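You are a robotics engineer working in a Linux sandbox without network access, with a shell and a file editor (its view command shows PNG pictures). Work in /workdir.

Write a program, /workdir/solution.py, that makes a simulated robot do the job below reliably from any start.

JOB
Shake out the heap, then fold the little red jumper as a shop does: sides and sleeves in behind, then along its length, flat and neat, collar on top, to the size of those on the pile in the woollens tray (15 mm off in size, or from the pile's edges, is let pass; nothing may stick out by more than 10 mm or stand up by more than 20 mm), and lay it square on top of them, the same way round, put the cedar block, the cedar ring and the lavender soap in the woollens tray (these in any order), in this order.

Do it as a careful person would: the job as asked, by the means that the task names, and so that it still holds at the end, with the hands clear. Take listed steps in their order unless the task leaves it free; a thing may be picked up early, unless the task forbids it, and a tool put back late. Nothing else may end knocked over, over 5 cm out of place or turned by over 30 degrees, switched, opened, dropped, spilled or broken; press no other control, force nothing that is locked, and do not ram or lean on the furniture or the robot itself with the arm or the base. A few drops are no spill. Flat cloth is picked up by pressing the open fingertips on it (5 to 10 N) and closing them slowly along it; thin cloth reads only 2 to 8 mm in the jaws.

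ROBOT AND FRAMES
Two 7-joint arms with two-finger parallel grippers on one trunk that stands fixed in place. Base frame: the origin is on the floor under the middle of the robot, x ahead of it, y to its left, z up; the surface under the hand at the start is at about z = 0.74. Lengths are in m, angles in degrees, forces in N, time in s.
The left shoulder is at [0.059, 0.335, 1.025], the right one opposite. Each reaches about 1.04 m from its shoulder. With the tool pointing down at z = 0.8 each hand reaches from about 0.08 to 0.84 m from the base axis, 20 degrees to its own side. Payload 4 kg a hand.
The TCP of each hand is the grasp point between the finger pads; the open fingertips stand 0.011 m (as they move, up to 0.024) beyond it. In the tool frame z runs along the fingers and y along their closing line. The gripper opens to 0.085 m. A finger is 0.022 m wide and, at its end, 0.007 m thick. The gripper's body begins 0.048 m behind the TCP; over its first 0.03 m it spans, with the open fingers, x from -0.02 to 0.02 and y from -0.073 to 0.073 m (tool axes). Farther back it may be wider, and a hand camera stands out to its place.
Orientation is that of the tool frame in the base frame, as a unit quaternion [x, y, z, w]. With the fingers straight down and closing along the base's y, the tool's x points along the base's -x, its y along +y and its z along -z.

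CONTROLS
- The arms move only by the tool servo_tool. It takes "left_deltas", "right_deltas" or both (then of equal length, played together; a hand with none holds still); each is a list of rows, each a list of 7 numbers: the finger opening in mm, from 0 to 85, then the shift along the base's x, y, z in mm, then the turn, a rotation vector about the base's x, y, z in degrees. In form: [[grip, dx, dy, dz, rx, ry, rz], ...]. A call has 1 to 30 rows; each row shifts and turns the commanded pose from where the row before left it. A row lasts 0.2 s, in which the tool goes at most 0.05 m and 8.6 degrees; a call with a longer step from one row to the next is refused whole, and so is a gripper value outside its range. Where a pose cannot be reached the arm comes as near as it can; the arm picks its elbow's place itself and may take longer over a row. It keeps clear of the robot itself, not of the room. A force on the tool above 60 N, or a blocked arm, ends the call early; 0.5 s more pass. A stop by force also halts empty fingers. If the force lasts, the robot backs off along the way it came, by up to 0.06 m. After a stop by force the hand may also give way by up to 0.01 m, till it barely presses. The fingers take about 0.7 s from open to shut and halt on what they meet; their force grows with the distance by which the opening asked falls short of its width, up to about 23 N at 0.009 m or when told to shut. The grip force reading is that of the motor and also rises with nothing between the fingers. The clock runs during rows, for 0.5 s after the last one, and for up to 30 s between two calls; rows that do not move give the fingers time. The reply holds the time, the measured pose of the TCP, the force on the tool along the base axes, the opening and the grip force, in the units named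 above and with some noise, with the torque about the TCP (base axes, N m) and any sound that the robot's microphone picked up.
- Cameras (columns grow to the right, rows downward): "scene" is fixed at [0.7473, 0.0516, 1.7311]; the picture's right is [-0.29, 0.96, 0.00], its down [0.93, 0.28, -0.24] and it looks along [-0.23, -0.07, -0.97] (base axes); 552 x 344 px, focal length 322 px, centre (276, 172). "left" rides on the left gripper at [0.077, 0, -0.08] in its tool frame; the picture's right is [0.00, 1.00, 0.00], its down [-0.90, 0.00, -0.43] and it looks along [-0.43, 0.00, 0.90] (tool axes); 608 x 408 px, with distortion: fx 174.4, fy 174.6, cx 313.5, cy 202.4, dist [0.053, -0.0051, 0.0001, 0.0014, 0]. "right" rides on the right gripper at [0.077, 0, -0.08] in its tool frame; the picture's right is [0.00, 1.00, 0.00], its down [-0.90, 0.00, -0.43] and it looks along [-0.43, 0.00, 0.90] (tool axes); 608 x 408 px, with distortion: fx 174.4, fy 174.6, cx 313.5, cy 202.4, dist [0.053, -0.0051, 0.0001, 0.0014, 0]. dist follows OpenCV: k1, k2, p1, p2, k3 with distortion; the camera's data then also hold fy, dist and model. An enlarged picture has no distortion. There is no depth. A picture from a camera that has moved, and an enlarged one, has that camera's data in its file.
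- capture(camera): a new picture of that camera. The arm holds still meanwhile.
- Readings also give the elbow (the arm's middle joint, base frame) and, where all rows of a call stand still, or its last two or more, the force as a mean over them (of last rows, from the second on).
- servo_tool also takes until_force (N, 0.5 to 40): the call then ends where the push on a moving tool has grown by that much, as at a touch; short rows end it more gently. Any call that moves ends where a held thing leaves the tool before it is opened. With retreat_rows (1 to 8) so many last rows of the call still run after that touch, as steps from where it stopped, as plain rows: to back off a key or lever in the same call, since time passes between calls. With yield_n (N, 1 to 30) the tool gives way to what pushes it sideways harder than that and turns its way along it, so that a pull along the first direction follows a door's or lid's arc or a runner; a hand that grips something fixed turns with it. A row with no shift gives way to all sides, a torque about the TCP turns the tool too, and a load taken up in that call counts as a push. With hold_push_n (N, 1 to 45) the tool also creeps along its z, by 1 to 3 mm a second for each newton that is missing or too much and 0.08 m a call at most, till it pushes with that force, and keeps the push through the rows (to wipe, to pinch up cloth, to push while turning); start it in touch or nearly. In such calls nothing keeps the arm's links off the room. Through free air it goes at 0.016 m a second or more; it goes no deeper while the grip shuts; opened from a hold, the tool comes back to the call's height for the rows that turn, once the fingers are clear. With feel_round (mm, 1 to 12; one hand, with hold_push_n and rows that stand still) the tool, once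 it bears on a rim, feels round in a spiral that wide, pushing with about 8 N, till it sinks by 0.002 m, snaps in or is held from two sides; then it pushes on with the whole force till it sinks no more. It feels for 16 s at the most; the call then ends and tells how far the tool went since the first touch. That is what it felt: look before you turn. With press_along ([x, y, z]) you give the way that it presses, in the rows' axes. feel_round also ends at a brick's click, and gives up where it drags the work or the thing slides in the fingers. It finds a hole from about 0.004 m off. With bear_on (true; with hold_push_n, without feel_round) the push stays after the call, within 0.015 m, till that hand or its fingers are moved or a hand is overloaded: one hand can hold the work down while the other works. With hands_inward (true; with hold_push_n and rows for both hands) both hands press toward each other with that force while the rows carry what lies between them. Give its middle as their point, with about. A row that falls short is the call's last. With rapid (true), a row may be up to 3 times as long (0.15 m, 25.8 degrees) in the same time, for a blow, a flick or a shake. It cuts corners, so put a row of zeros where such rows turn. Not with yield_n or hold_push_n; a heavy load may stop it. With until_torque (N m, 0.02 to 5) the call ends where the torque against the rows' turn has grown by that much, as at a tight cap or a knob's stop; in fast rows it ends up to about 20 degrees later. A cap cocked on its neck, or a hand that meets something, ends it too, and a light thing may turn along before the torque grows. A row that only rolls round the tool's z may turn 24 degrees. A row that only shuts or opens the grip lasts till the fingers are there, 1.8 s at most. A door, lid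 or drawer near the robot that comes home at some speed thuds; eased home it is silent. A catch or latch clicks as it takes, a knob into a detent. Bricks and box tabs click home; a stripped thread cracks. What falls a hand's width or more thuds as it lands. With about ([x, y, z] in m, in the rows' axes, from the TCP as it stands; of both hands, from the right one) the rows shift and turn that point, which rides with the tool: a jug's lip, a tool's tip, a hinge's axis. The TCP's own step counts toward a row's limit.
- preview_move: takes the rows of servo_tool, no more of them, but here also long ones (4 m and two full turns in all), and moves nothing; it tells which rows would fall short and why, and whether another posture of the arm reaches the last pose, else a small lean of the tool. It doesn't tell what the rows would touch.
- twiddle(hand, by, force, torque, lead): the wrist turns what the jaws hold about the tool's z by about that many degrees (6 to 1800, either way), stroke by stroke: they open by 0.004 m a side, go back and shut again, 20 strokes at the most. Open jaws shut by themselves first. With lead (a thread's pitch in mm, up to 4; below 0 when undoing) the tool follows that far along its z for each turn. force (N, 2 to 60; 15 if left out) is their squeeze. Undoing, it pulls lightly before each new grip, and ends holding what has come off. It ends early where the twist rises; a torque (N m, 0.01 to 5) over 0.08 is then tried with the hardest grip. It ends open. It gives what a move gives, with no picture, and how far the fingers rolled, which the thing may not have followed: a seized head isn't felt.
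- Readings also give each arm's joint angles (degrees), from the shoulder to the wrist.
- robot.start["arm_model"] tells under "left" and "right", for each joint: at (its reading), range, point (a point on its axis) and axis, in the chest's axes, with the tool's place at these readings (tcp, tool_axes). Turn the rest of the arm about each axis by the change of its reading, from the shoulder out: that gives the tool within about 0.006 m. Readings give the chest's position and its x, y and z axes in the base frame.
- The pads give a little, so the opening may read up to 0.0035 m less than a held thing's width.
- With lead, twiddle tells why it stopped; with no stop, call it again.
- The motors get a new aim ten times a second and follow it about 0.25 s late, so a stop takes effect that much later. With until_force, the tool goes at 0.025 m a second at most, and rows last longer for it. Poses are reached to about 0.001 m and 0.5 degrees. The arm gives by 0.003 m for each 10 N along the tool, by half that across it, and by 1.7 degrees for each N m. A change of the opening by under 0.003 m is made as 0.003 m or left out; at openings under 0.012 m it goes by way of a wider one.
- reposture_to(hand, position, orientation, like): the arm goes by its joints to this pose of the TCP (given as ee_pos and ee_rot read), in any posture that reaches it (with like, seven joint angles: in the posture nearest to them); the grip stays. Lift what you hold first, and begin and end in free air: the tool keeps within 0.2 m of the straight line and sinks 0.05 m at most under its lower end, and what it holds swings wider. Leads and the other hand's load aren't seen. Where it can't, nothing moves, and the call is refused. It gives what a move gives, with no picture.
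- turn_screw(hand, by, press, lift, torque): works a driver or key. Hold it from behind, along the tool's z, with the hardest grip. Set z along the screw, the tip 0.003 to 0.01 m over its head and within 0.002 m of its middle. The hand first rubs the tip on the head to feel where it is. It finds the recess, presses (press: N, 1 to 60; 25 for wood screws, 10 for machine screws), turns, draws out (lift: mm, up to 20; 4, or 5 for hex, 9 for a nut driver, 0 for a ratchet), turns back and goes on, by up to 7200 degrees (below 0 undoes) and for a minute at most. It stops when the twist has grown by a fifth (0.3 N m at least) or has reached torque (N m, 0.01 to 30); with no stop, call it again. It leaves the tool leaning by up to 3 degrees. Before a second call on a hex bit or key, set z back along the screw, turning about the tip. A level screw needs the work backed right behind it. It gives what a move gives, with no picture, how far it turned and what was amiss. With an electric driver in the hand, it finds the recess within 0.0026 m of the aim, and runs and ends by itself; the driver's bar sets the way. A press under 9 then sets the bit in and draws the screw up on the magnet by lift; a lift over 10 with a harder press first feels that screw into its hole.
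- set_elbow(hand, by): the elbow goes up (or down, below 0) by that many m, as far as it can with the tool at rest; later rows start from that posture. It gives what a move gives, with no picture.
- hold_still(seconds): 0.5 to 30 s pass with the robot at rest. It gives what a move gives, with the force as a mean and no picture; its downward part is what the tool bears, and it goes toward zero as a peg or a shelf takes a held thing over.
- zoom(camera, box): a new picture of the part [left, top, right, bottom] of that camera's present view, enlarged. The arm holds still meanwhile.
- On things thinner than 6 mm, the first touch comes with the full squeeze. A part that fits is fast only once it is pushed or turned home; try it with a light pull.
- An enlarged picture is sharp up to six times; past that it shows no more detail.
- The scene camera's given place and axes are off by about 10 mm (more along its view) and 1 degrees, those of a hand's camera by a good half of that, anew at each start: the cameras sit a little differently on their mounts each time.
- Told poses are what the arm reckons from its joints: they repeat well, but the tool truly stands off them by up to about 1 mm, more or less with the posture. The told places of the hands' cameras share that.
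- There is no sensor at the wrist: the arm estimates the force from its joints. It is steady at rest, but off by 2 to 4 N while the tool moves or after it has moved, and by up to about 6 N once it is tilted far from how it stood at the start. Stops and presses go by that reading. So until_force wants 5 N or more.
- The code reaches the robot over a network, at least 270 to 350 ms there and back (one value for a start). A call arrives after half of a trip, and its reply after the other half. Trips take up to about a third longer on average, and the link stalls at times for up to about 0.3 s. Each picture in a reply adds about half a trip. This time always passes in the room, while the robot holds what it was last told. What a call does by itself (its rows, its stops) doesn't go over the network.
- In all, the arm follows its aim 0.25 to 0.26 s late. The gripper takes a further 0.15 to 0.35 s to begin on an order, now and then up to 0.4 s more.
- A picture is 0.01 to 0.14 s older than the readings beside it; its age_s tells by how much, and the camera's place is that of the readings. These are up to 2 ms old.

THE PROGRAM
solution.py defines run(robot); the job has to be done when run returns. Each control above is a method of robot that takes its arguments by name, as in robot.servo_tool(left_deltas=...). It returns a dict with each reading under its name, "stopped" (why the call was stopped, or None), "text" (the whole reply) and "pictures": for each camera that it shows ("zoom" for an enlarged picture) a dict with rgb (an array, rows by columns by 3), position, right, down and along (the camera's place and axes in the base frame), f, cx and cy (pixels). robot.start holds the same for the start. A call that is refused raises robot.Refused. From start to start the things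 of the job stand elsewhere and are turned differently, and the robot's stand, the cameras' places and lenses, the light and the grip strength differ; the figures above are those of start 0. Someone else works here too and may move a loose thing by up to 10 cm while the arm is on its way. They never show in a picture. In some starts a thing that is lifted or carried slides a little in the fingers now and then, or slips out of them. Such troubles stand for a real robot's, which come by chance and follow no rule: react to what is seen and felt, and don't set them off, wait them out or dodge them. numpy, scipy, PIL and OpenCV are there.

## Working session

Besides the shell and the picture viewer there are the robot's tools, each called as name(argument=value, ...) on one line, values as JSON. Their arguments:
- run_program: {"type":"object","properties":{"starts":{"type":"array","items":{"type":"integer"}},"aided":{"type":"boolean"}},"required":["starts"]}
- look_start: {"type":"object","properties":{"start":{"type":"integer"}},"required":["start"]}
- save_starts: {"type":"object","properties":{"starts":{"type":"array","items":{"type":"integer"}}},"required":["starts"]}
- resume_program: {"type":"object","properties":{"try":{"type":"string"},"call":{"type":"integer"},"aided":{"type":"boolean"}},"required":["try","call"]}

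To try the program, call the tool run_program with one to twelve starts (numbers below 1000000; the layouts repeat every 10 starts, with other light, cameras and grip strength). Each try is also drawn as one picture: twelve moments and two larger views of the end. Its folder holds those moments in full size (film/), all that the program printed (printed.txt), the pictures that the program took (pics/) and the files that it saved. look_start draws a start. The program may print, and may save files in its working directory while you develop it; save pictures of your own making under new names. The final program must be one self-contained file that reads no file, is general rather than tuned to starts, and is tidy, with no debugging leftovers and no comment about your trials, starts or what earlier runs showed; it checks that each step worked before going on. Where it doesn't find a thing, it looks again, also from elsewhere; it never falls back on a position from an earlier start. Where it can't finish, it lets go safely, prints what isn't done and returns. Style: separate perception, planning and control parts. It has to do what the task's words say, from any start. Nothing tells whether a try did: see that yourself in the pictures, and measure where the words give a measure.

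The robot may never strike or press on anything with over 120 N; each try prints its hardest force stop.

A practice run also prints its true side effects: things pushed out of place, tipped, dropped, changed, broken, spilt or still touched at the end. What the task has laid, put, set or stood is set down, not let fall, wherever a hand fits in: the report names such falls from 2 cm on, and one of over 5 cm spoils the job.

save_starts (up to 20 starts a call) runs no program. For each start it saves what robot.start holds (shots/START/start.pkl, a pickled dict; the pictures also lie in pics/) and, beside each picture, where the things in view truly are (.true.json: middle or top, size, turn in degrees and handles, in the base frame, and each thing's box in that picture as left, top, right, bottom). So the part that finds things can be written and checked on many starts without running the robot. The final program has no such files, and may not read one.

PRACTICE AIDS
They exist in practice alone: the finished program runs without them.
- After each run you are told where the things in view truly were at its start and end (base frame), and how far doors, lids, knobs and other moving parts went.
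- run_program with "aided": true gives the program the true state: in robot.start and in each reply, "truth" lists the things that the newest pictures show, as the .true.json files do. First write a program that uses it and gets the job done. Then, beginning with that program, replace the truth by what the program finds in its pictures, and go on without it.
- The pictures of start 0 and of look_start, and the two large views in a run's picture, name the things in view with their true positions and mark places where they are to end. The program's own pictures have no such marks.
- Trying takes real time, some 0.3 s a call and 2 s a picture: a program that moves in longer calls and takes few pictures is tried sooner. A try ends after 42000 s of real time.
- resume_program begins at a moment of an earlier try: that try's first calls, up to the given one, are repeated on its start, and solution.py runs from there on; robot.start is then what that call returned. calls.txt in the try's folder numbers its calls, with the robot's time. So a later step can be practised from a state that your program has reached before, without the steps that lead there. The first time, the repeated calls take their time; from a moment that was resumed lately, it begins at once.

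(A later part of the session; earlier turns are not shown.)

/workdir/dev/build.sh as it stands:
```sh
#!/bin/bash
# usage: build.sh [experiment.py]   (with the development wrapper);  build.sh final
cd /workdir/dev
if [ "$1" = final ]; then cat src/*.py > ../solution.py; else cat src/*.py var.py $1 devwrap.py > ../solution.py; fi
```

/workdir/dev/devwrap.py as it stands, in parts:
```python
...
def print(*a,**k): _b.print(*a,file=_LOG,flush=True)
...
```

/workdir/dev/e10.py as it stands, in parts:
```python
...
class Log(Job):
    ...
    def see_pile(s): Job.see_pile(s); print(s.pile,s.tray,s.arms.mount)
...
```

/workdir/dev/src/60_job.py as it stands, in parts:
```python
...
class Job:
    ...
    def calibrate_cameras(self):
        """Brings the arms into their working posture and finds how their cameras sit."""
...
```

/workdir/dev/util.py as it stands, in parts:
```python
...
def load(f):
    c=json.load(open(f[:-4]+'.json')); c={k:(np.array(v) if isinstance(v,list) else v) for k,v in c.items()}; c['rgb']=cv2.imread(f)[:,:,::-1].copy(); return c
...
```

```bash
cd /workdir/dev; cat src/40_grasp.py src/50_control.py; cat e10.py devwrap.py var.py; cat mock.py
```

```text
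GRASP_LEAN = 30
CARRY_HEIGHT = 0.04


@dataclass
class Grasp:
    """A grasp of a small thing: the camera's side, which the fingers lean to, and the width between them."""
    hand: str
    xy: np.ndarray
    camera: float
    width: float

    def at(self, height, grip=None):
        """The hand with the thing's foot at that height."""
        rot = tool(self.camera, GRASP_LEAN)
        tips = self.xy + 0.004 * heading(self.camera)
        return {self.hand: Aim(tips_at(tips, height + 0.0025, rot, self.width), rot, grip)}

    def possible(self):
        return reaches(self.hand, self.xy, tool(self.camera, GRASP_LEAN))


def plan_grasp(hand, thing, others):
    """The grasp with most room for the fingers, by the thing's ends if it can; None if it is out of reach."""
    length, width, _ = 1000 * np.array(THING_SIZE[thing.name])
    out = outward(hand, thing.xy)
    sides = [(thing.angle + 90, length), (thing.angle, width)] if length > width else \
        [(out + turn, width) for turn in (0, 30, -30, 60, -60)]
    grasps = [Grasp(hand, thing.xy, out + wrap(camera - out, 180), across) for camera, across in sides]

    def room(grasp):
        fingers = Frame(grasp.xy, grasp.camera).world(np.outer([1, -1], [grasp.width / 2000 + 0.012, 0]))
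        return min([0.045] + [norm(finger - other.xy) for finger in fingers for other in others])

    return max(filter(Grasp.possible, grasps), key=room, default=None)


def plan_parking(grasp, thing, others, tray):
    """A free place beyond the tray for a thing in the right hand, turned so that the left one can take it."""
    camera = -25 if grasp.width > 33 or thing.name == "cedar ring" else 65
    spots = [np.array([tray.corners()[:, 0].max() + ahead, y]) for ahead in (0.06, 0.09, 0.12)
             for y in np.arange(-0.06, 0.13, 0.02)]
    places = [replace(grasp, xy=xy, camera=camera) for xy in spots]
    return max(filter(Grasp.possible, places), key=lambda p: min([0.09] + [norm(p.xy - o.xy) for o in others]))


def plan_berth(grasp, tray, pile, taken):
    """A place for a thing in the left hand in the tray's strip left of the pile, off those taken, and the way in."""
    beside = tray.frame.local(pile.corners())[:, 0].max() + 0.003
    middle = (beside + tray.size[0] / 2 - TRAY_WALL) / 2
    berths = [tray.frame.world([middle, v]) for v in np.arange(-0.06, 0.09, 0.012)]
    berth = max(berths, key=lambda xy: min([0.066] + [norm(xy - other) for other in taken]))
    entry = tray.frame.world([middle + 0.015, tray.size[1] / 2 + 0.05])
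    return replace(grasp, xy=berth, camera=tray.frame.angle - 90), entry


# ----------------------------------------------------------------- control

class Arms:
    """Plays steps as servo rows, keeps the commanded poses and takes pictures."""

    POSTURE = {"left": [-5, 35, -50, 88, 15, 65, 10], "right": [-95, 25, -115, 100, 28, 72, -20]}

    def __init__(self, robot):
        self.robot = robot
        self.reply = robot.start
        self.settled = set()
        self.rows_a_call = 6
        self.mount = {hand: np.zeros(6) for hand in HANDS}
        self.aim = {hand: Aim(*self.measured(hand), min(85.0, round(self.width(hand)))) for hand in HANDS}

    def measured(self, hand):
        return np.array(self.reply[hand + "_ee_pos"]), Rotation.from_quat(self.reply[hand + "_ee_rot"])

    def width(self, hand):
        return 1000 * self.reply[hand + "_width"]

    def holds(self, hand):
        return self.aim[hand].grip == 0 and self.width(hand) > 0.7

    def tips(self, hand):
        aim = self.aim[hand]
        return aim.pos + tip_reach(aim.grip) * aim.rot.apply(UP)

    def look(self, camera):
        return View(self.robot.capture(camera=camera)["pictures"][camera], self.mount[camera])

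    def look_closer(self, camera, view, points):
        """An enlarged picture of the points; `view` is that camera's present view."""
        reply = self.robot.zoom(camera=camera, box=view.box(points))
        return View(reply["pictures"]["zoom"], self.mount[camera])

    def reposture(self, hand, aim):
        """Takes a free hand, open, to a pose in its working posture, from which servo moves let it drift."""
        if self.aim[hand].grip < 85:
            self.move(pause([hand], 1, 85))
        pos, rot = self.measured(hand)
        if hand in self.settled and norm(pos - aim.pos) < 0.005 and (rot * aim.rot.inv()).magnitude() < 0.02:
            return
        try:
            self.reply = self.robot.reposture_to(hand=hand, position=aim.pos.tolist(),
                                                 orientation=aim.rot.as_quat().tolist(), like=self.POSTURE[hand])
            self.aim[hand] = Aim(*self.measured(hand), self.aim[hand].grip)
        except self.robot.Refused:
            self.go(Step({hand: aim}, BRISK))
        self.settled.add(hand)

    def move(self, *steps, touching=False, **options):
        """Plays the steps in short calls, each checked. Returns None if all went through, else why they ended."""
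        hands = [hand for hand in HANDS if any(hand in step.aims for step in steps)]
        track = [{hand: self.aim[hand] for hand in hands}]
        for step in steps:
            track += self._divide(track[-1], step)
        calls = np.array_split(np.arange(1, len(track)), -(-(len(track) - 1) // self.rows_a_call))
        for rows in calls:
            ended = self._play([track[row] for row in rows], touching or rows is not calls[-1], options)
            if ended:
                return ended
        return None

    @contextmanager
    def calls_of(self, rows):
        """Calls of another length: longer where the cloth has to flow, shorter to check a heavy load more often."""
        usual, self.rows_a_call = self.rows_a_call, rows
        try:
            yield
        finally:
            self.rows_a_call = usual

    def go(self, *steps, **options):
        """Plays steps that have to go through."""
        ended = self.move(*steps, **options)
        if ended:
            raise Setback(f"a move ended early: {ended}")

    def travel(self, hand, aim, speed=BRISK):
        """Takes a free hand to a pose in free air, by way of its working posture if it falls short."""
        if self.move(Step({hand: aim}, speed)):
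            self.reposture(hand, aim)

    def pinch(self, pinches):
        """Pinches cloth with one hand or both from above it; returns the hands that came up empty."""
        _, descent, closing = pinch_steps(pinches)
        if self.move(*descent, touching=True) or self.move(*closing, touching=True):
            self.move(*shut({hand: self.aim[hand] for hand in pinches}), touching=True)
        return [hand for hand in pinches if not self.holds(hand)]

    def hold(self):
        """How both hands hold the cloth."""
        left, right = (self.tips(hand)[:2] for hand in HANDS)
        line = azimuth(left - right) % 360
        return Hold((left + right) / 2, line, norm(left - right),
                    {hand: camera_side(self.aim[hand].rot) - line for hand in HANDS})

    @staticmethod
    def _stride(a, b):
        return b.pos - a.pos, (b.rot * a.rot.inv()).as_rotvec(degrees=True)

    def _divide(self, start, step):
        """The poses of a step, row by row."""
        turn_limit = 8.4 if step.speed <= EASY else 22.0
        count = step.rows
        while True:
            poses = [{} for _ in range(count)]
            worst = 0.0
            for hand, first in start.items():
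                given = {k: v for k, v in vars(step.aims.get(hand, Aim())).items() if v is not None}
                goal = replace(first, **given)
                goal.rot = within_reach(hand, goal.pos, goal.rot)
                shift, turn = self._stride(first, goal)
                if abs(yaw(hand, goal) - yaw(hand, first)) > 180 and norm(turn) > 90:
                    turn *= 1 - 360 / norm(turn)
                last = first
                for row, pose in enumerate(poses, 1):
                    part = row / count
                    pos = first.pos + part * shift
                    rot = within_reach(hand, pos, Rotation.from_rotvec(part * turn, degrees=True) * first.rot)
                    pose[hand] = Aim(pos, rot, first.grip + part * (goal.grip - first.grip))
                    moved, turned = self._stride(last, pose[hand])
                    worst = max(worst, norm(moved) / step.speed, norm(turned) / turn_limit)
                    last = pose[hand]
            if worst <= 1 or count >= 120:
                return poses
            count = min(120, max(count + 1, int(np.ceil(count * worst))))

    def _play(self, poses, touching, options):
        rows = {}
        for hand in poses[0]:
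            aims = [self.aim[hand]] + [pose[hand] for pose in poses]
            strides = [self._stride(a, b) for a, b in zip(aims, aims[1:])]
            rows[hand + "_deltas"] = [[float(np.clip(aim.grip, 0, 85)), *(1000 * shift).tolist(), *turn.tolist()]
                                      for aim, (shift, turn) in zip(aims[1:], strides)]
            if any(norm(shift) > 0.0499 or norm(turn) > 8.55 for shift, turn in strides):
                options = dict(options, rapid=True)
        try:
            self.reply = self.robot.servo_tool(**rows, **options)
            ended = self.reply["stopped"]
        except self.robot.Refused as refusal:
            self.reply, ended = self.robot.hold_still(seconds=0.5), str(refusal)
        self.settled -= set(poses[0])
        for hand, aim in poses[-1].items():
            miss, twist = map(norm, self._stride(aim, Aim(*self.measured(hand))))
            if miss > 0.014 or twist > 5:
                ended = ended or "fell short"
        for hand, aim in poses[-1].items():
            pos, rot = self.measured(hand)
            if ended:
                still_shut = self.aim[hand].grip == 0 and self.width(hand) < 14
                self.aim[hand] = Aim(pos, rot, 0 if still_shut else aim.grip)
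            else:
                self.aim[hand] = aim if touching or norm(aim.pos - pos) < 0.0025 else replace(aim, pos=pos)
        return ended
def variant(robot):
    return int(robot.start['pictures']['scene']['rgb'].sum())%12
mm=lambda x:np.round(1000*np.array(x)).astype(int).tolist()
def strip_info(b): return dict(sides=mm(b.sides([.02,.06,.12,.18,.24,.3])),chest=mm(b.chest),neck=mm(b.neck),ext=mm(b.cloth.extent(b.hem).T.ravel()),ang=round(b.collar.angle-b.hem.angle,1))
def packet_info(p):
    h=p.heights-PILE_TOP if len(p.heights) else np.zeros(1); b=p.bulge()
    return dict(edges=mm(p.edges.T.ravel()),ext=mm(p.extent.T.ravel()),size=mm(np.ptp(p.edges,axis=0)),skew=round(p.skew,1),n=len(h),h=mm(np.percentile(h,[50,99.5])),bulge=mm(p.pile.frame.local(b[1])),faults=p.faults())
_diff=Cloth.differs
def _diff2(s,o,xy):
    r=_diff(s,o,xy)
    if r: print('DIFFERS',xy)
    return r
Cloth.differs=_diff2
class Log(Job):
    def see_body(s,laid):
        b=Job.see_body(s,laid); print('body',b.hem,b.neck,round(b.collar.angle,1),b.front_up,b.lies_flat(),b.shoulder_bare()); return b
    def see_strip(s,laid):
        b=Job.see_strip(s,laid); print('strip',b.hem,strip_info(b),b.faults(s.pile.size[0])); return b
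    def see_strand(s):
        b=Job.see_strand(s); print('strand',b.left,b.right,b.cuff_to_cuff); return b
    def see_packet(s):
        p=Job.see_packet(s); print('packet',s.pile.frame,packet_info(p),s.robot.truth.get('little red jumper')); return p
    def see_pile(s): Job.see_pile(s); print(s.pile,s.tray,s.arms.mount)
    def see_stowed(s):
        t=Job.see_stowed(s); print('stowed',[(x.name,x.xy) for x in t]); return t
class Exp(Log):
    def fold_once(s):
        print('ROUND',s.attempts,round(time.monotonic()-s.last_start+s.PATIENCE))
        try: f=Log.fold_once(s)
        except Setback: print('SETBACK',_tb.format_exc()); raise
        print('RESULT',f); return f
def run(robot):
    job=Exp(robot); job.robot=robot; job.k=variant(robot); print('variant',job.k)
    u=job.do(); print('UNDONE',u); _b.print('attempts',job.attempts,'undone',u)

# ---- development wrapper
import time as _time, builtins as _b, traceback as _tb
_LOG=open('log.txt','w')
np.set_printoptions(precision=3, suppress=True, linewidth=200)
def print(*a,**k): _b.print(*a,file=_LOG,flush=True)
class _Proxy:
    def __init__(s,r): s._r=r; s.start=r.start; s.Refused=r.Refused; s.n=0; s.truth={}; s._t(r.start); s.t0=_time.time()
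    def _t(s,o):
        T=o.get('truth')
        if T:
            for t in (T['things'] if isinstance(T,dict) else T):
                if t['name'] not in s.truth or 'folded' not in t['name'] or t['centre'][2]>0.77: s.truth[t['name']]=t
    def __getattr__(s,name):
        def f(**kw):
            t=_time.time(); o=getattr(s._r,name)(**kw); s.n+=1; s._t(o)
            if name in('capture','zoom'):
                j=s.truth.get('little red jumper') if o.get('truth') else None
                print(f"[{s.n}] {name} {kw['camera']}", *( ['T',str(j['own_corners']).replace(' ',''),j['neck'],j['lies_open'],j['top_z']] if j and name=='capture' else []))
            elif name=='preview_move': print(f"[{s.n}] preview",o['text'])
            else:
                n=len(kw.get('left_deltas') or kw.get('right_deltas') or [])
                hs=[h for h in HANDS if h+'_deltas' in kw or kw.get('hand')==h] or HANDS
                print(f"[{s.n}] {name[:5]} n{n}{'r' if kw.get('rapid') else ''} {_time.time()-t:.0f}s t={o['time_s']}",*[f"{h[0].upper()}{np.round(o[h+'_ee_pos'],3).tolist()} w{1000*o[h+'_width']:.1f} F{o[h+'_wrist_force']} q{np.round(o[h+'_joint angles']).astype(int).tolist()}".replace(', ',',') for h in hs])
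                extra=[l for l in o['text'].split('\n') if l and not l.startswith(('time_s','left_','right_','chest','right joints allow','left joints allow','truth'))]
                if extra: print('     text:',' | '.join(extra)[:300])
            return o
        return f
_run=run
_play0=Arms._play
def _play1(s,poses,touching,options):
    e=_play0(s,poses,touching,options)
    if e=='fell short': print('     SHORT',{h:(a.pos,round(norm(s._stride(a,Aim(*s.measured(h)))[1]),1)) for h,a in poses[-1].items()})
    return e
Arms._play=_play1
def run(robot):
    p=_Proxy(robot)
    try: _run(p)
    except Exception: print(_tb.format_exc()); _b.print('EXC',_tb.format_exc().strip().split('\n')[-1])
    print('real',round(_time.time()-p.t0))

VAR={322.0: 0, 391.9: 1, 301.6: 2, 297.3: 3, 387.3: 4, 308.5: 5, 295.2: 6, 401.3: 7, 342.0: 8, 303.6: 9, 415.2: 10, 457.0: 11, 384.5: 12, 288.3: 13, 472.6: 18, 327.2: 15, 398.6: 16, 269.2: 17, 441.4: 19}
import sys,os,pickle,numpy as np,cv2,importlib.util
sys.path.insert(0,'/workdir/dev')
from kin import Kin
from scipy.spatial.transform import Rotation as Rot
class Mock:
    class Refused(Exception): pass
    def __init__(s,n=0):
        s.start=pickle.load(open(f'/workdir/shots/{n}/start.pkl','rb'))
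        s.K={h:Kin(s.start['arm_model'][h]) for h in('left','right')}; s.q={h:s.K[h].at.copy() for h in s.K}; s.g={h:85 for h in s.K}; s.t=0; s.awake=0
    def pose(s,h): x,R,_,_=s.K[h].fk(s.q[h]); return x,Rot.from_matrix(R)
    def out(s,**k):
        o={'stopped':None,'text':'','time_s':round(s.t,1),'pictures':{}}
        for h in s.K:
            p,r=s.pose(h); o.update({h+'_ee_pos':p.round(4).tolist(),h+'_ee_rot':r.as_quat().tolist(),h+'_width':max(s.g[h]+(10 if 12<s.g[h]<39 else 0),5)/1000,h+'_wrist_force':[0,0,0],h+'_joint angles':np.degrees(s.q[h]).round().tolist()})
        o.update(k); return o
    def reposture_to(s,hand,position,orientation,like=None):
        q=L=np.radians(like)
        for _ in range(8): q,e=s.K[hand].ik(np.array(position),Rot.from_quat(orientation),q+0.3*(L-q))
        s.q[hand]=q; assert e<2e-3,e; s.t+=3; return s.out()
    def hold_still(s,seconds): s.t+=seconds; return s.out()
    def servo_tool(s,rapid=False,**kw):
        held=min(s.g.values())==0
        for h in s.K:
            rows=kw.get(h+'_deltas')
            if not rows: continue
            assert len(rows)<=30; p,r=s.pose(h); n=len(rows)
            for w in rows:
                k=3 if rapid else 1
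                assert np.linalg.norm(w[1:4])<=50*k and np.linalg.norm(w[4:])<=8.6*k and 0<=w[0]<=85,w
                p=p+np.array(w[1:4])/1000; r=Rot.from_rotvec(w[4:],degrees=True)*r; s.g[h]=w[0]
                s.q[h],e=s.K[h].ik(p,r,s.q[h])
                if e>3e-3: print('unreach',h,p.round(3),round(e,3),np.degrees(s.q[h]).round())
        s.t+=0.85+0.2*n
        if held or min(s.g.values())==0: s.awake+=0.85+0.2*n
        return s.out()
    def cam(s,c):
        cam=dict(s.start['pictures'][c])
        if c!='scene':
            p,r=s.pose(c); cam.update(position=p+r.apply([.077,0,-.08]),right=r.apply([0,1,0]),down=r.apply([-.903,0,-.43]),along=r.apply([-.43,0,.903]))
        cam['rgb']=np.full_like(cam['rgb'],150); return cam
    def truth(s): return [{'name':'little red jumper','own_corners':[],'neck':0,'lies_open':1,'top_z':.75}]
    def capture(s,camera): s.t+=.5; return s.out(pictures={camera:s.cam(camera)},truth=s.truth())
    def zoom(s,camera,box): s.t+=.5; return s.out(pictures={'zoom':s.cam('scene')},truth=s.truth())
if __name__=='__main__':
    os.chdir('/tmp'); sp=importlib.util.spec_from_file_location('sol','/workdir/solution.py'); sol=importlib.util.module_from_spec(sp); sys.modules['sol']=sol; sp.loader.exec_module(sol)
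    sol.find_tray=lambda v:sol.Box(sol.Frame(np.array([.42,.05]),2),np.array([.27,.29]))
    sol.find_pile=lambda v,t:sol.Box(sol.Frame(np.array([.44,.02]),2),np.array([.177,.182]))
    TH={'cedar block':([.666,.179],30),'cedar ring':([.747,-.148],0),'lavender soap':([.717,-.227],100)}
    sol.find_things=lambda v,**k:[sol.Thing(n,np.array(xy),a,v.project(sol.above(xy,.0095))[0],v) for n,(xy,a) in TH.items()]
    sol.calibrate=lambda s:{}
    sol.things_in_tray=lambda v,t:[x for x in sol.find_things(v) if t.contains(x.xy)]
    pk,sd=sol.Job.pick,sol.Job.set_down
    def pick(s,h,t): s.cur=t.name; return pk(s,h,t)
    def set_down(s,p,f,*a): TH[s.cur]=(p.xy,65); return sd(s,p,f,*a)
    sol.Job.pick,sol.Job.set_down=pick,set_down
    m=Mock(int(sys.argv[1]) if len(sys.argv)>1 else 0); sol.run(m); print('awake',m.awake,'t',m.t)
    if len(sys.argv)<3: print(open('log.txt').read())
```

```bash
cd /workdir; ls runs | tail -30; d=$(ls -d runs/*022* 2>/dev/null | head -1); echo $d; ls $d | head -30
```

```text
020_start2
020_start3
020_start4
020_start5
020_start6
020_start7
021_start112
021_start113
021_start114
021_start115
021_start116
021_start117
021_start118
021_start119
021_start120
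021_start121
021_start122
021_start123
022_start200
022_start201
022_start202
022_start203
022_start204
022_start205
022_start206
022_start207
022_start208
022_start209
022_start210
022_start211
runs/022_start200
calls.txt
film.png
log.txt
printed.txt
solution.py
```

```bash
cd /workdir; sed -n 1,75p runs/022_start200/log.txt | cut -c1-260; cat runs/022_start200/printed.txt | head -40; ls shots | head -50
```

```text
variant 1
[1] repos n0 20s t=9.1 R[0.44,-0.33,1.08] w85.2 F[0.4,0.3,0.1] q[-49,21,-69,88,20,84,-21]
[2] repos n0 18s t=18.0 L[0.44,0.33,1.08] w85.2 F[0.0,-0.8,1.1] q[-26,12,-32,89,6,81,-6]
[3] servo n4r 5s t=20.5 L[0.581,0.082,1.121] w85.2 F[0.1,-0.4,0.5] q[14,34,-32,50,24,92,-38]
[4] capture left
[5] servo n5r 8s t=24.2 L[0.62,0.1,1.001] w85.2 F[-1.0,0.4,0.7] q[-9,53,-67,58,37,83,48]
[6] capture left
[7] servo n5r 7s t=27.8 L[0.62,0.051,0.929] w85.2 F[0.2,-0.8,1.9] q[38,39,14,74,-2,54,-27]
[8] capture left
[9] servo n5r 4s t=30.4 L[0.6,0.0,0.98] w85.2 F[0.0,-0.6,0.0] q[67,57,82,67,-56,81,-91]
[10] capture left
[11] servo n6r 5s t=33.8 L[0.42,0.38,1.1] w85.2 F[-0.8,0.8,1.1] q[-3,7,6,89,-1,84,9]
[12] servo n4r 4s t=36.4 R[0.58,-0.082,1.121] w85.2 F[1.8,0.9,-0.3] q[6,39,-55,51,39,95,-46]
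[13] capture right
[14] servo n5r 6s t=40.1 R[0.62,-0.099,1.0] w85.2 F[2.7,0.5,-0.3] q[-11,62,-86,58,54,90,40]
[15] capture right
[16] servo n5r 4s t=42.9 R[0.621,-0.05,0.931] w85.2 F[1.5,1.4,1.1] q[26,40,-8,73,16,55,-39]
[17] capture right
[18] servo n5r 6s t=46.1 R[0.6,-0.001,0.98] w85.2 F[0.1,2.2,1.3] q[64,48,63,68,-39,72,-99]
[19] capture right
[20] servo n6r 7s t=50.2 R[0.42,-0.38,1.1] w85.2 F[1.2,0.9,-1.1] q[-23,8,-18,89,2,84,6]
[21] repos n0 13s t=55.4 R[0.43,-0.4,1.12] w85.2 F[0.5,0.2,-0.6] q[-75,20,-86,88,22,84,-12]
[22] servo n5r 8s t=58.1 L[0.371,0.021,1.121] w85.2 F[0.0,-0.7,1.8] q[35,18,-14,72,5,91,-49]
[23] capture left
Box(frame=Frame(origin=array([0.433, 0.045]), angle=np.float64(1.4714448748017703)), size=array([0.178, 0.184])) Box(frame=Frame(origin=array([0.416, 0.075]), angle=np.float64(1.7298909206464723)), size=array([0.263, 0.284])) {'left': array([ 0.003,  0.006, -0
[24] servo n3r 8s t=61.8 L[0.4,0.299,1.05] w85.2 F[0.5,-0.3,0.5] q[3,-1,2,108,-5,65,31]
[25] repos n0 8s t=64.8 L[0.4,0.3,1.05] w85.2 F[0.7,-0.3,0.7] q[3,-1,2,108,-5,65,31]
[26] servo n5r 6s t=66.8 R[0.621,-0.096,1.093] w85.2 F[1.7,0.6,0.0] q[-3,43,-65,56,45,86,-23]
[27] capture right
[28] servo n3r 3s t=68.9 R[0.674,-0.235,0.943] w85.2 F[0.4,0.9,-0.5] q[-20,50,-59,75,50,65,-31]
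[29] capture right
[30] servo n4r 5s t=71.5 R[0.711,-0.23,0.795] w70.0 F[1.2,1.1,0.0] q[-24,60,-50,92,77,29,-39]
[31] servo n4 4s t=73.5 R[0.711,-0.23,0.766] w70.0 F[1.6,1.4,0.8] q[-22,62,-47,92,83,26,-44]
[32] servo n1 4s t=75.2 R[0.711,-0.23,0.766] w50.0 F[1.8,1.4,1.2] q[-22,62,-47,92,83,26,-44]
[33] servo n3 4s t=76.7 R[0.711,-0.231,0.806] w50.0 F[0.9,1.3,0.8] q[-24,60,-51,92,76,30,-38]
[34] servo n4 6s t=78.9 R[0.639,-0.11,0.806] w50.0 F[1.2,1.6,0.5] q[20,46,-15,97,69,30,-96]
[35] servo n3 8s t=81.1 R[0.617,-0.057,0.794] w50.0 F[0.5,1.7,1.2] q[31,52,-14,87,59,45,-108]
[36] servo n5 6s t=82.9 R[0.617,-0.057,0.782] w50.0 F[0.8,1.9,1.1] q[32,53,-12,87,60,44,-109]
     text: stopped in row 4 (right hand): the force on the tool changed by as much as was asked; the commanded pose now lies on the row's line, as far along as the tool got
[37] servo n4 6s t=85.1 R[0.603,-0.051,0.826] w64.0 F[-0.4,1.7,0.2] q[32,48,-15,88,56,47,-106]
[38] servo n3 4s t=86.5 R[0.602,-0.051,0.925] w64.0 F[1.8,1.6,-0.3] q[29,40,-20,82,49,58,-95]
[39] servo n3r 7s t=88.8 R[0.62,-0.096,1.093] w84.8 F[-0.4,1.1,0.6] q[-5,46,-74,57,52,89,-27]
[40] capture right
ROUND 0 221
[41] repos n0 15s t=93.4 R[0.43,-0.4,1.12] w84.8 F[1.2,1.5,-0.4] q[-74,28,-97,88,31,88,-21]
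[42] capture right
[43] servo n5r 10s t=96.5 R[0.462,-0.305,0.848] w84.8 F[1.2,0.0,0.0] q[-12,30,-21,111,15,42,-78]
[44] servo n3 66s t=97.9 R[0.462,-0.305,0.785] w85.2 F[1.6,0.5,-1.0] q[-9,37,-17,114,18,32,-81]
[45] servo n5 151s t=99.8 R[0.462,-0.305,0.786] w36.0 F[1.8,0.2,2.1] q[-9,37,-17,114,19,31,-80]
[46] servo n4 146s t=101.4 R[0.462,-0.305,0.787] w12.8 F[2.6,0.1,2.2] q[-9,37,-16,114,19,31,-80]
[47] servo n9r 235s t=104.2 R[0.46,-0.723,1.315] w12.0 F[1.9,2.2,-1.2] q[-26,20,-3,49,42,90,-59]
[48] servo n9r 245s t=107.8 R[0.46,-0.723,1.315] w12.0 F[0.8,1.8,-0.1] q[-25,20,-2,49,41,90,-59]
[49] servo n9r 247s t=111.3 R[0.46,-0.249,0.844] w11.6 F[-0.2,1.2,-0.5] q[11,33,-20,111,39,49,-129]
[50] servo n9r 157s t=115.5 R[0.459,-0.195,0.92] w84.8 F[0.6,-0.4,-0.7] q[11,27,-27,102,30,61,-122]
[51] repos n0 15s t=122.4 R[0.42,-0.5,1.119] w84.8 F[1.2,1.4,0.3] q[-83,31,-92,84,31,89,-6]
[52] capture right
[53] zoom right
strand End(xy=array([ 0.452, -0.145]), angle=89.46047719461725) End(xy=array([ 0.489, -0.415]), angle=-78.14342916312853) False
[54] capture right
[55] zoom right
strand End(xy=array([ 0.452, -0.145]), angle=89.3537542124886) End(xy=array([ 0.489, -0.415]), angle=-78.28916517682438) False
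[56] servo n4r 5s t=127.1 R[0.488,-0.415,0.853] w70.8 F[0.7,1.3,-0.7] q[-19,32,-11,104,8,45,-75]
[57] capture right
[58] servo n5 19s t=130.3 R[0.491,-0.414,0.758] w65.6 F[1.1,1.3,10.3] q[-16,42,-8,108,10,31,-76]
[59] servo n6 69s t=132.3 R[0.489,-0.415,0.764] w6.8 F[-0.6,0.5,10.3] q[-17,41,-8,108,10,32,-76]
[60] servo n8r 134s t=135.5 R[0.465,-0.756,1.298] w4.4 F[2.0,2.6,-0.8] q[-24,10,6,73,38,59,-58]
[61] servo n8r 81s t=138.1 R[0.454,-0.926,1.518] w4.4 F[3.0,2.6,-0.3] q[-41,22,9,38,34,47,-40]
[62] servo n8r 108s t=141.5 R[0.456,-0.562,1.154] w4.4 F[1.7,2.3,-0.1] q[-5,2,-3,103,50,64,-91]
[63] servo n8r 109s t=145.3 R[0.458,-0.195,0.792] w70.0 F[0.3,0.5,-1.4] q[16,40,-20,109,41,44,-134]
[64] servo n7 5s t=147.7 R[0.457,-0.194,0.922] w85.2 F[1.7,0.5,-0.2] q[11,27,-27,101,30,62,-122]
[65] repos n0 18s t=154.5 R[0.42,-0.501,1.12] w85.2 F[1.0,1.1,-0.3] q[-83,31,-93,84,32,90,-6]
[66] capture right
[67] zoom right
strand End(xy=array([ 0.467, -0.159]), angle=69.16800425343067) End(xy=array([ 0.508, -0.875]), angle=-90.70032738655799) True
[68] capture right
attempts 1 undone []
0
1
10
11
12
13
14
15
16
17
18
19
2
3
4
5
6
7
8
9
```

```bash
cd /workdir; ls shots/0 shots/0/pics; python3 - <<'E'
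import json,glob
for n in range(10):
    fs=sorted(glob.glob(f'shots/{n}/pics/*scene*.true.json'))
    if not fs: print(n,'none'); continue
    T=json.load(open(fs[0]))
    T=T['things'] if isinstance(T,dict) else T
    print(n,[(t['name'],[round(x,3) for x in t['centre'][:2]],t.get('turn_deg',t.get('turn'))) for t in T if any(k in t['name'] for k in('cedar','soap','tray'))])
E
grep -n "stowed" runs/022_start200/log.txt; for s in 200 201 202 203 204 206 207 208 209 210 211; do echo $s; awk '/ROUND 0/{exit} NR>27' runs/022_start$s/log.txt | grep -v "^\[2[0-7]\]" | cut -c1-110 | grep -B1 -A0 "text\|capture right" | head -20; done
```

```text
shots/0:
pics
start.pkl

shots/0/pics:
000_left.json
000_left.png
000_left.true.json
000_right.json
000_right.png
000_right.true.json
000_scene.json
000_scene.png
000_scene.true.json
243:stowed []
263:stowed [('lavender soap', array([0.352, 0.167]))]
283:stowed [('lavender soap', array([0.352, 0.167])), ('cedar block', array([0.427, 0.172]))]
301:stowed [('lavender soap', array([0.352, 0.166])), ('cedar block', array([0.427, 0.172])), ('cedar ring', array([0.498, 0.171]))]
200
[28] servo n3r 3s t=68.9 R[0.674,-0.235,0.943] w85.2 F[0.4,0.9,-0.5] q[-20,50,-59,75,50,65,-31]
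[29] capture right
--
[36] servo n5 6s t=82.9 R[0.617,-0.057,0.782] w50.0 F[0.8,1.9,1.1] q[32,53,-12,87,60,44,-109]
     text: stopped in row 4 (right hand): the force on the tool changed by as much as was asked; the commanded
--
[39] servo n3r 7s t=88.8 R[0.62,-0.096,1.093] w84.8 F[-0.4,1.1,0.6] q[-5,46,-74,57,52,89,-27]
[40] capture right
201
202
203
[28] servo n3r 5s t=68.0 R[0.705,-0.161,0.944] w85.1 F[1.9,0.4,2.0] q[-9,54,-58,63,52,70,-28]
[29] capture right
--
[35] servo n3r 5s t=80.6 R[0.62,-0.097,1.093] w85.1 F[3.0,-0.7,-1.0] q[-4,42,-63,58,43,84,-23]
[36] capture right
204
[28] servo n3r 3s t=67.8 R[0.658,-0.202,0.943] w85.1 F[-0.3,1.5,-0.6] q[-17,49,-60,77,50,65,-33]
[29] capture right
--
[35] servo n3r 5s t=80.5 R[0.621,-0.096,1.092] w85.1 F[1.4,0.6,0.1] q[0,38,-52,58,34,81,-19]
[36] capture right
[37] servo n4r 7s t=82.7 R[0.704,-0.272,0.943] w85.1 F[1.3,0.3,0.0] q[-16,47,-44,69,37,62,-22]
[38] capture right
--
[48] servo n4r 8s t=103.3 R[0.622,-0.096,1.092] w85.1 F[1.3,-0.6,-0.4] q[-5,44,-69,58,47,86,-25]
[49] capture right
206
[28] servo n3r 3s t=67.0 R[0.651,-0.186,0.943] w85.3 F[-1.6,-0.7,1.9] q[-16,49,-61,78,50,64,-33]
[29] capture right
--
[39] servo n3r 7s t=86.1 R[0.62,-0.096,1.093] w84.8 F[-0.6,0.2,-1.3] q[-6,48,-78,57,54,90,-27]
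[40] capture right
207
[28] servo n3r 6s t=66.3 R[0.7,-0.153,0.943] w85.3 F[0.7,-1.1,-1.4] q[-8,54,-59,64,51,70,-28]
[29] capture right
--
[38] servo n3r 6s t=86.1 R[0.621,-0.096,1.092] w85.3 F[2.4,0.6,-1.2] q[-5,46,-74,57,52,89,-27]
[39] capture right
208
[28] servo n3r 6s t=68.0 R[0.694,-0.235,0.943] w85.3 F[1.1,1.1,0.0] q[-17,52,-58,70,50,67,-30]
[29] capture right
--
[39] servo n3r 7s t=89.8 R[0.621,-0.098,1.092] w85.3 F[-0.5,-0.2,-1.3] q[-4,43,-67,57,46,86,-24]
[40] capture right
209
210
[28] servo n3r 5s t=69.7 R[0.674,-0.234,0.944] w85.2 F[0.1,-0.1,0.1] q[-19,49,-59,75,50,65,-32]
[29] capture right
--
[36] servo n5 7s t=84.1 R[0.62,-0.059,0.784] w50.3 F[-0.3,1.1,1.6] q[33,52,-10,87,57,42,-107]
     text: stopped in row 4 (right hand): the force on the tool changed by as much as was asked; the commanded
--
[39] servo n3r 6s t=89.6 R[0.62,-0.096,1.093] w85.2 F[-1.7,0.0,2.4] q[-5,45,-72,57,50,88,-26]
[40] capture right
211Traceback (most recent call last):
  File "<stdin>", line 7, in <module>
KeyError: 'centre'
```

```bash
cd /workdir; head -c 1500 shots/0/pics/000_scene.true.json; echo; sed -n 28,38p runs/022_start203/log.txt | cut -c1-200;  sed -n 28,52p runs/022_start204/log.txt | cut -c1-200; sed -n 28,42p runs/022_start206/log.txt | cut -c1-200;sed -n 28,42p runs/022_start207/log.txt | cut -c1-200;sed -n 28,42p runs/022_start208/log.txt | cut -c1-200
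```

```text
{"time_s": 0.0, "things": [{"name": "little red jumper", "centre": [0.471, -0.312, 0.764], "corners": [[0.374, -0.371, 0.742], [0.549, -0.41, 0.742], [0.545, -0.265, 0.743], [0.426, -0.243, 0.753]], "top_z": 0.828, "own_corners": [[0.484, -0.216, 0.745], [0.559, -0.398, 0.743], [0.496, -0.355, 0.748], [0.416, -0.318, 0.743]], "lies_open": 0.2, "neck": [0.537, -0.288, 0.741], "box": [153, 113, 219, 164]}, {"name": "cedar block", "centre": [0.666, 0.179, 0.75], "size": [0.045, 0.028, 0.02], "yaw": -82.0, "tilt": 0, "foot_top_z": [0.74, 0.76], "box": [314, 234, 331, 245]}, {"name": "woollens tray", "top": [0.415, 0.075, 0.745], "size": [0.258, 0.278], "yaw": -88.0}, {"name": "cedar ring", "centre": [0.631, -0.098, 0.748], "size": [0.038, 0.036, 0.017], "yaw": 74.0, "tilt": 0, "foot_top_z": [0.74, 0.757], "box": [232, 197, 245, 209]}, {"name": "lavender soap", "centre": [0.717, -0.227, 0.75], "size": [0.05, 0.032, 0.02], "yaw": -65.0, "tilt": 0, "foot_top_z": [0.74, 0.76], "box": [181, 212, 198, 224]}, {"name": "folded jumper", "centre": [0.435, 0.045, 0.783], "size": [0.184, 0.183, 0.026], "yaw": -87.0, "tilt": 0, "foot_top_z": [0.771, 0.796], "box": [266, 123, 333, 187]}, {"name": "folded jumper", "centre": [0.439, 0.053, 0.758], "size": [0.184, 0.183, 0.026], "yaw": -90.0, "tilt": 0, "foot_top_z": [0.744, 0.772], "box": [267, 140, 334, 192]}, {"name": "woollens tray", "centre": [0.415, 0.075, 0.751], "size": [0.27, 0.29, 0.022], "yaw": -88.0, "tilt": 0, "foot_top_z": [0.74, 0.
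[26] servo n5r 6s t=65.1 R[0.62,-0.096,1.093] w85.1 F[3.8,-0.5,-1.2] q[-4,42,-65,57,45,86,-24]
[27] capture right
[28] servo n3r 5s t=68.0 R[0.705,-0.161,0.944] w85.1 F[1.9,0.4,2.0] q[-9,54,-58,63,52,70,-28]
[29] capture right
[30] servo n4r 4s t=70.5 R[0.74,-0.15,0.798] w57.3 F[1.4,-0.3,0.2] q[-9,61,-46,83,78,35,-55]
[31] servo n4 4s t=72.5 R[0.74,-0.15,0.768] w57.3 F[1.0,0.5,-0.9] q[-8,63,-43,83,81,32,-59]
[32] servo n1 3s t=74.2 R[0.74,-0.15,0.768] w25.2 F[0.9,0.5,-1.0] q[-8,63,-43,83,81,32,-59]
[33] servo n5 4s t=76.7 R[0.726,-0.155,0.828] w51.1 F[2.7,-0.7,-1.1] q[-11,57,-48,86,75,36,-54]
[34] servo n3 3s t=78.3 R[0.726,-0.154,0.928] w51.1 F[1.4,0.0,1.2] q[-14,51,-57,80,64,47,-42]
[35] servo n3r 5s t=80.6 R[0.62,-0.097,1.093] w85.1 F[3.0,-0.7,-1.0] q[-4,42,-63,58,43,84,-23]
[36] capture right
[26] servo n5r 5s t=65.6 R[0.621,-0.098,1.094] w85.1 F[0.3,3.4,-1.7] q[-4,42,-65,57,44,86,-24]
[27] capture right
[28] servo n3r 3s t=67.8 R[0.658,-0.202,0.943] w85.1 F[-0.3,1.5,-0.6] q[-17,49,-60,77,50,65,-33]
[29] capture right
[30] servo n4r 5s t=71.1 R[0.694,-0.192,0.796] w70.4 F[4.6,-0.2,-1.9] q[-11,54,-38,96,83,27,-68]
[31] servo n4 6s t=73.2 R[0.694,-0.192,0.766] w70.4 F[1.7,-0.2,0.3] q[-9,56,-35,96,90,25,-76]
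[32] servo n1 3s t=74.9 R[0.694,-0.192,0.766] w38.3 F[1.7,-0.2,0.3] q[-9,56,-36,96,90,25,-76]
[33] servo n5 5s t=77.2 R[0.68,-0.196,0.826] w64.4 F[2.3,0.9,-1.4] q[-13,50,-41,98,79,28,-66]
[34] servo n3 4s t=78.8 R[0.679,-0.196,0.926] w64.4 F[1.3,1.2,-1.7] q[-19,44,-53,93,63,40,-49]
[35] servo n3r 5s t=80.5 R[0.621,-0.096,1.092] w85.1 F[1.4,0.6,0.1] q[0,38,-52,58,34,81,-19]
[36] capture right
[37] servo n4r 7s t=82.7 R[0.704,-0.272,0.943] w85.1 F[1.3,0.3,0.0] q[-16,47,-44,69,37,62,-22]
[38] capture right
[39] servo n4r 7s t=85.2 R[0.741,-0.27,0.795] w70.4 F[0.1,0.8,-0.1] q[-16,55,-33,88,63,22,-42]
[40] servo n4 6s t=87.2 R[0.741,-0.27,0.765] w70.4 F[4.2,1.3,0.3] q[-14,57,-29,88,68,18,-47]
[41] servo n1 6s t=88.8 R[0.741,-0.27,0.766] w50.0 F[3.5,1.2,0.5] q[-14,57,-30,88,67,19,-47]
[42] servo n3 7s t=90.3 R[0.74,-0.27,0.806] w50.0 F[3.3,0.5,-5.2] q[-16,54,-35,87,63,24,-41]
[43] servo n6 9s t=92.5 R[0.662,-0.052,0.805] w50.0 F[2.8,0.2,-1.4] q[30,50,-7,86,53,31,-84]
[44] servo n6 9s t=94.6 R[0.611,0.124,0.794] w50.0 F[4.1,0.7,-2.2] q[49,65,-7,52,41,62,-96]
[45] servo n5 9s t=96.6 R[0.611,0.123,0.766] w50.0 F[1.0,1.6,2.8] q[49,67,-6,52,41,60,-97]
[46] servo n5 6s t=98.9 R[0.598,0.129,0.826] w64.1 F[3.0,2.2,0.2] q[50,62,-7,52,40,65,-95]
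[47] servo n3 4s t=100.5 R[0.598,0.13,0.926] w64.1 F[1.5,1.6,1.2] q[50,57,-9,45,38,76,-88]
[48] servo n4r 8s t=103.3 R[0.622,-0.096,1.092] w85.1 F[1.3,-0.6,-0.4] q[-5,44,-69,58,47,86,-25]
[49] capture right
ROUND 0 266
[26] servo n5r 3s t=65.1 R[0.621,-0.096,1.092] w85.3 F[-0.9,-0.8,2.4] q[-4,43,-65,57,44,86,-23]
[27] capture right
[28] servo n3r 3s t=67.0 R[0.651,-0.186,0.943] w85.3 F[-1.6,-0.7,1.9] q[-16,49,-61,78,50,64,-33]
[29] capture right
[30] servo n4r 3s t=69.4 R[0.687,-0.177,0.796] w69.9 F[0.9,0.4,1.6] q[-12,55,-42,96,83,26,-61]
[31] servo n4 4s t=71.3 R[0.687,-0.177,0.765] w69.9 F[-1.1,-1.5,-0.2] q[-11,58,-39,96,90,24,-68]
[32] servo n1 4s t=73.0 R[0.687,-0.177,0.766] w51.7 F[-1.0,-1.5,0.3] q[-11,58,-39,96,90,24,-68]
[33] servo n3 7s t=75.1 R[0.687,-0.177,0.805] w51.7 F[0.9,-1.1,-0.2] q[-13,54,-43,96,80,28,-59]
[34] servo n4 6s t=76.8 R[0.646,-0.093,0.806] w51.7 F[-0.1,-0.9,0.9] q[16,50,-26,92,74,40,-100]
[35] servo n3 6s t=78.4 R[0.639,-0.057,0.793] w51.7 F[-0.6,-0.9,0.8] q[24,55,-24,83,66,51,-108]
[36] servo n5 9s t=80.3 R[0.64,-0.057,0.766] w51.7 F[1.3,-1.3,3.2] q[24,58,-24,83,69,49,-112]
[37] servo n5 8s t=82.7 R[0.625,-0.05,0.825] w64.0 F[-0.1,-1.1,-0.4] q[24,51,-26,84,64,53,-107]
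[38] servo n3 4s t=84.1 R[0.625,-0.05,0.925] w64.0 F[0.8,-1.3,0.2] q[22,44,-31,78,57,63,-96]
[39] servo n3r 7s t=86.1 R[0.62,-0.096,1.093] w84.8 F[-0.6,0.2,-1.3] q[-6,48,-78,57,54,90,-27]
[40] capture right
[26] servo n5r 7s t=63.2 R[0.62,-0.098,1.094] w85.3 F[0.0,0.0,-2.8] q[-4,42,-66,58,44,85,-24]
[27] capture right
[28] servo n3r 6s t=66.3 R[0.7,-0.153,0.943] w85.3 F[0.7,-1.1,-1.4] q[-8,54,-59,64,51,70,-28]
[29] capture right
[30] servo n4r 6s t=69.4 R[0.735,-0.138,0.796] w70.4 F[1.6,0.8,0.4] q[19,55,-10,76,51,36,-80]
[31] servo n4 5s t=71.5 R[0.735,-0.138,0.766] w70.4 F[1.5,-0.7,-1.1] q[20,58,-8,77,53,33,-83]
[32] servo n1 5s t=73.2 R[0.735,-0.138,0.766] w50.0 F[1.8,-0.8,-0.5] q[20,58,-8,77,53,33,-83]
[33] servo n3 4s t=74.8 R[0.736,-0.138,0.806] w50.0 F[-0.4,-0.9,-1.3] q[19,54,-10,76,50,37,-79]
[34] servo n6 5s t=77.0 R[0.645,0.003,0.794] w50.0 F[2.2,-1.2,-1.8] q[38,57,-7,72,47,48,-98]
[35] servo n5 6s t=79.0 R[0.644,0.002,0.766] w50.0 F[2.5,0.1,-0.3] q[39,59,-6,73,48,46,-100]
[36] servo n5 5s t=81.5 R[0.631,0.009,0.826] w63.9 F[2.9,0.3,-1.8] q[39,54,-9,73,47,52,-98]
[37] servo n3 3s t=83.0 R[0.631,0.009,0.926] w63.6 F[0.6,-0.2,-1.9] q[38,47,-11,67,42,62,-89]
[38] servo n3r 6s t=86.1 R[0.621,-0.096,1.092] w85.3 F[2.4,0.6,-1.2] q[-5,46,-74,57,52,89,-27]
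[39] capture right
ROUND 0 200
[26] servo n5r 7s t=65.0 R[0.621,-0.099,1.094] w85.3 F[0.3,0.3,-1.2] q[-4,42,-65,57,44,86,-23]
[27] capture right
[28] servo n3r 6s t=68.0 R[0.694,-0.235,0.943] w85.3 F[1.1,1.1,0.0] q[-17,52,-58,70,50,67,-30]
[29] capture right
[30] servo n4r 6s t=71.5 R[0.732,-0.23,0.795] w70.4 F[1.4,0.0,-0.2] q[11,52,-9,84,54,29,-77]
[31] servo n4 4s t=73.6 R[0.731,-0.229,0.765] w70.4 F[0.7,1.2,0.9] q[12,54,-6,85,56,25,-81]
[32] servo n1 3s t=75.3 R[0.731,-0.23,0.766] w50.8 F[0.5,1.3,1.4] q[12,54,-6,85,56,25,-81]
[33] servo n3 5s t=77.0 R[0.731,-0.229,0.806] w50.8 F[0.1,1.1,-0.2] q[10,51,-9,84,53,30,-76]
[34] servo n4 7s t=79.5 R[0.648,-0.111,0.805] w50.5 F[0.0,-0.6,-1.4] q[29,48,-5,89,53,36,-97]
[35] servo n3 5s t=81.2 R[0.619,-0.058,0.793] w50.5 F[0.1,0.0,-0.7] q[36,51,-4,86,50,40,-102]
[36] servo n5 7s t=83.2 R[0.619,-0.058,0.765] w50.5 F[0.5,-0.9,2.8] q[37,54,-3,86,53,38,-105]
[37] servo n5 7s t=86.2 R[0.605,-0.051,0.825] w64.5 F[-0.9,-1.6,-1.0] q[37,47,-6,87,49,44,-101]
[38] servo n3 4s t=87.7 R[0.605,-0.052,0.924] w64.5 F[-0.7,-1.7,-2.6] q[34,39,-11,82,43,55,-91]
[39] servo n3r 7s t=89.8 R[0.621,-0.098,1.092] w85.3 F[-0.5,-0.2,-1.3] q[-4,43,-67,57,46,86,-24]
[40] capture right
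```

```bash
cd /workdir/dev; cat > e11.py <<'E'
class Exp(Log):
    def see_things(s,hand,around,height=0.34):
        t=Log.see_things(s,hand,around,height); print('things',hand,[(x.name,x.xy,x.angle) for x in t]); return t
def run(robot):
    job=Exp(robot); job.robot=robot
    job.calibrate_cameras(); job.see_pile()
    job.see_things("right", np.array([0.66, -0.08]))
    for xy in ([0.66,0.0],[0.6,-0.15],[0.68,0.15]): job.see_things("left", np.array(xy))
E
./build.sh "e10.py e11.py"
```

```text
(no output)
```

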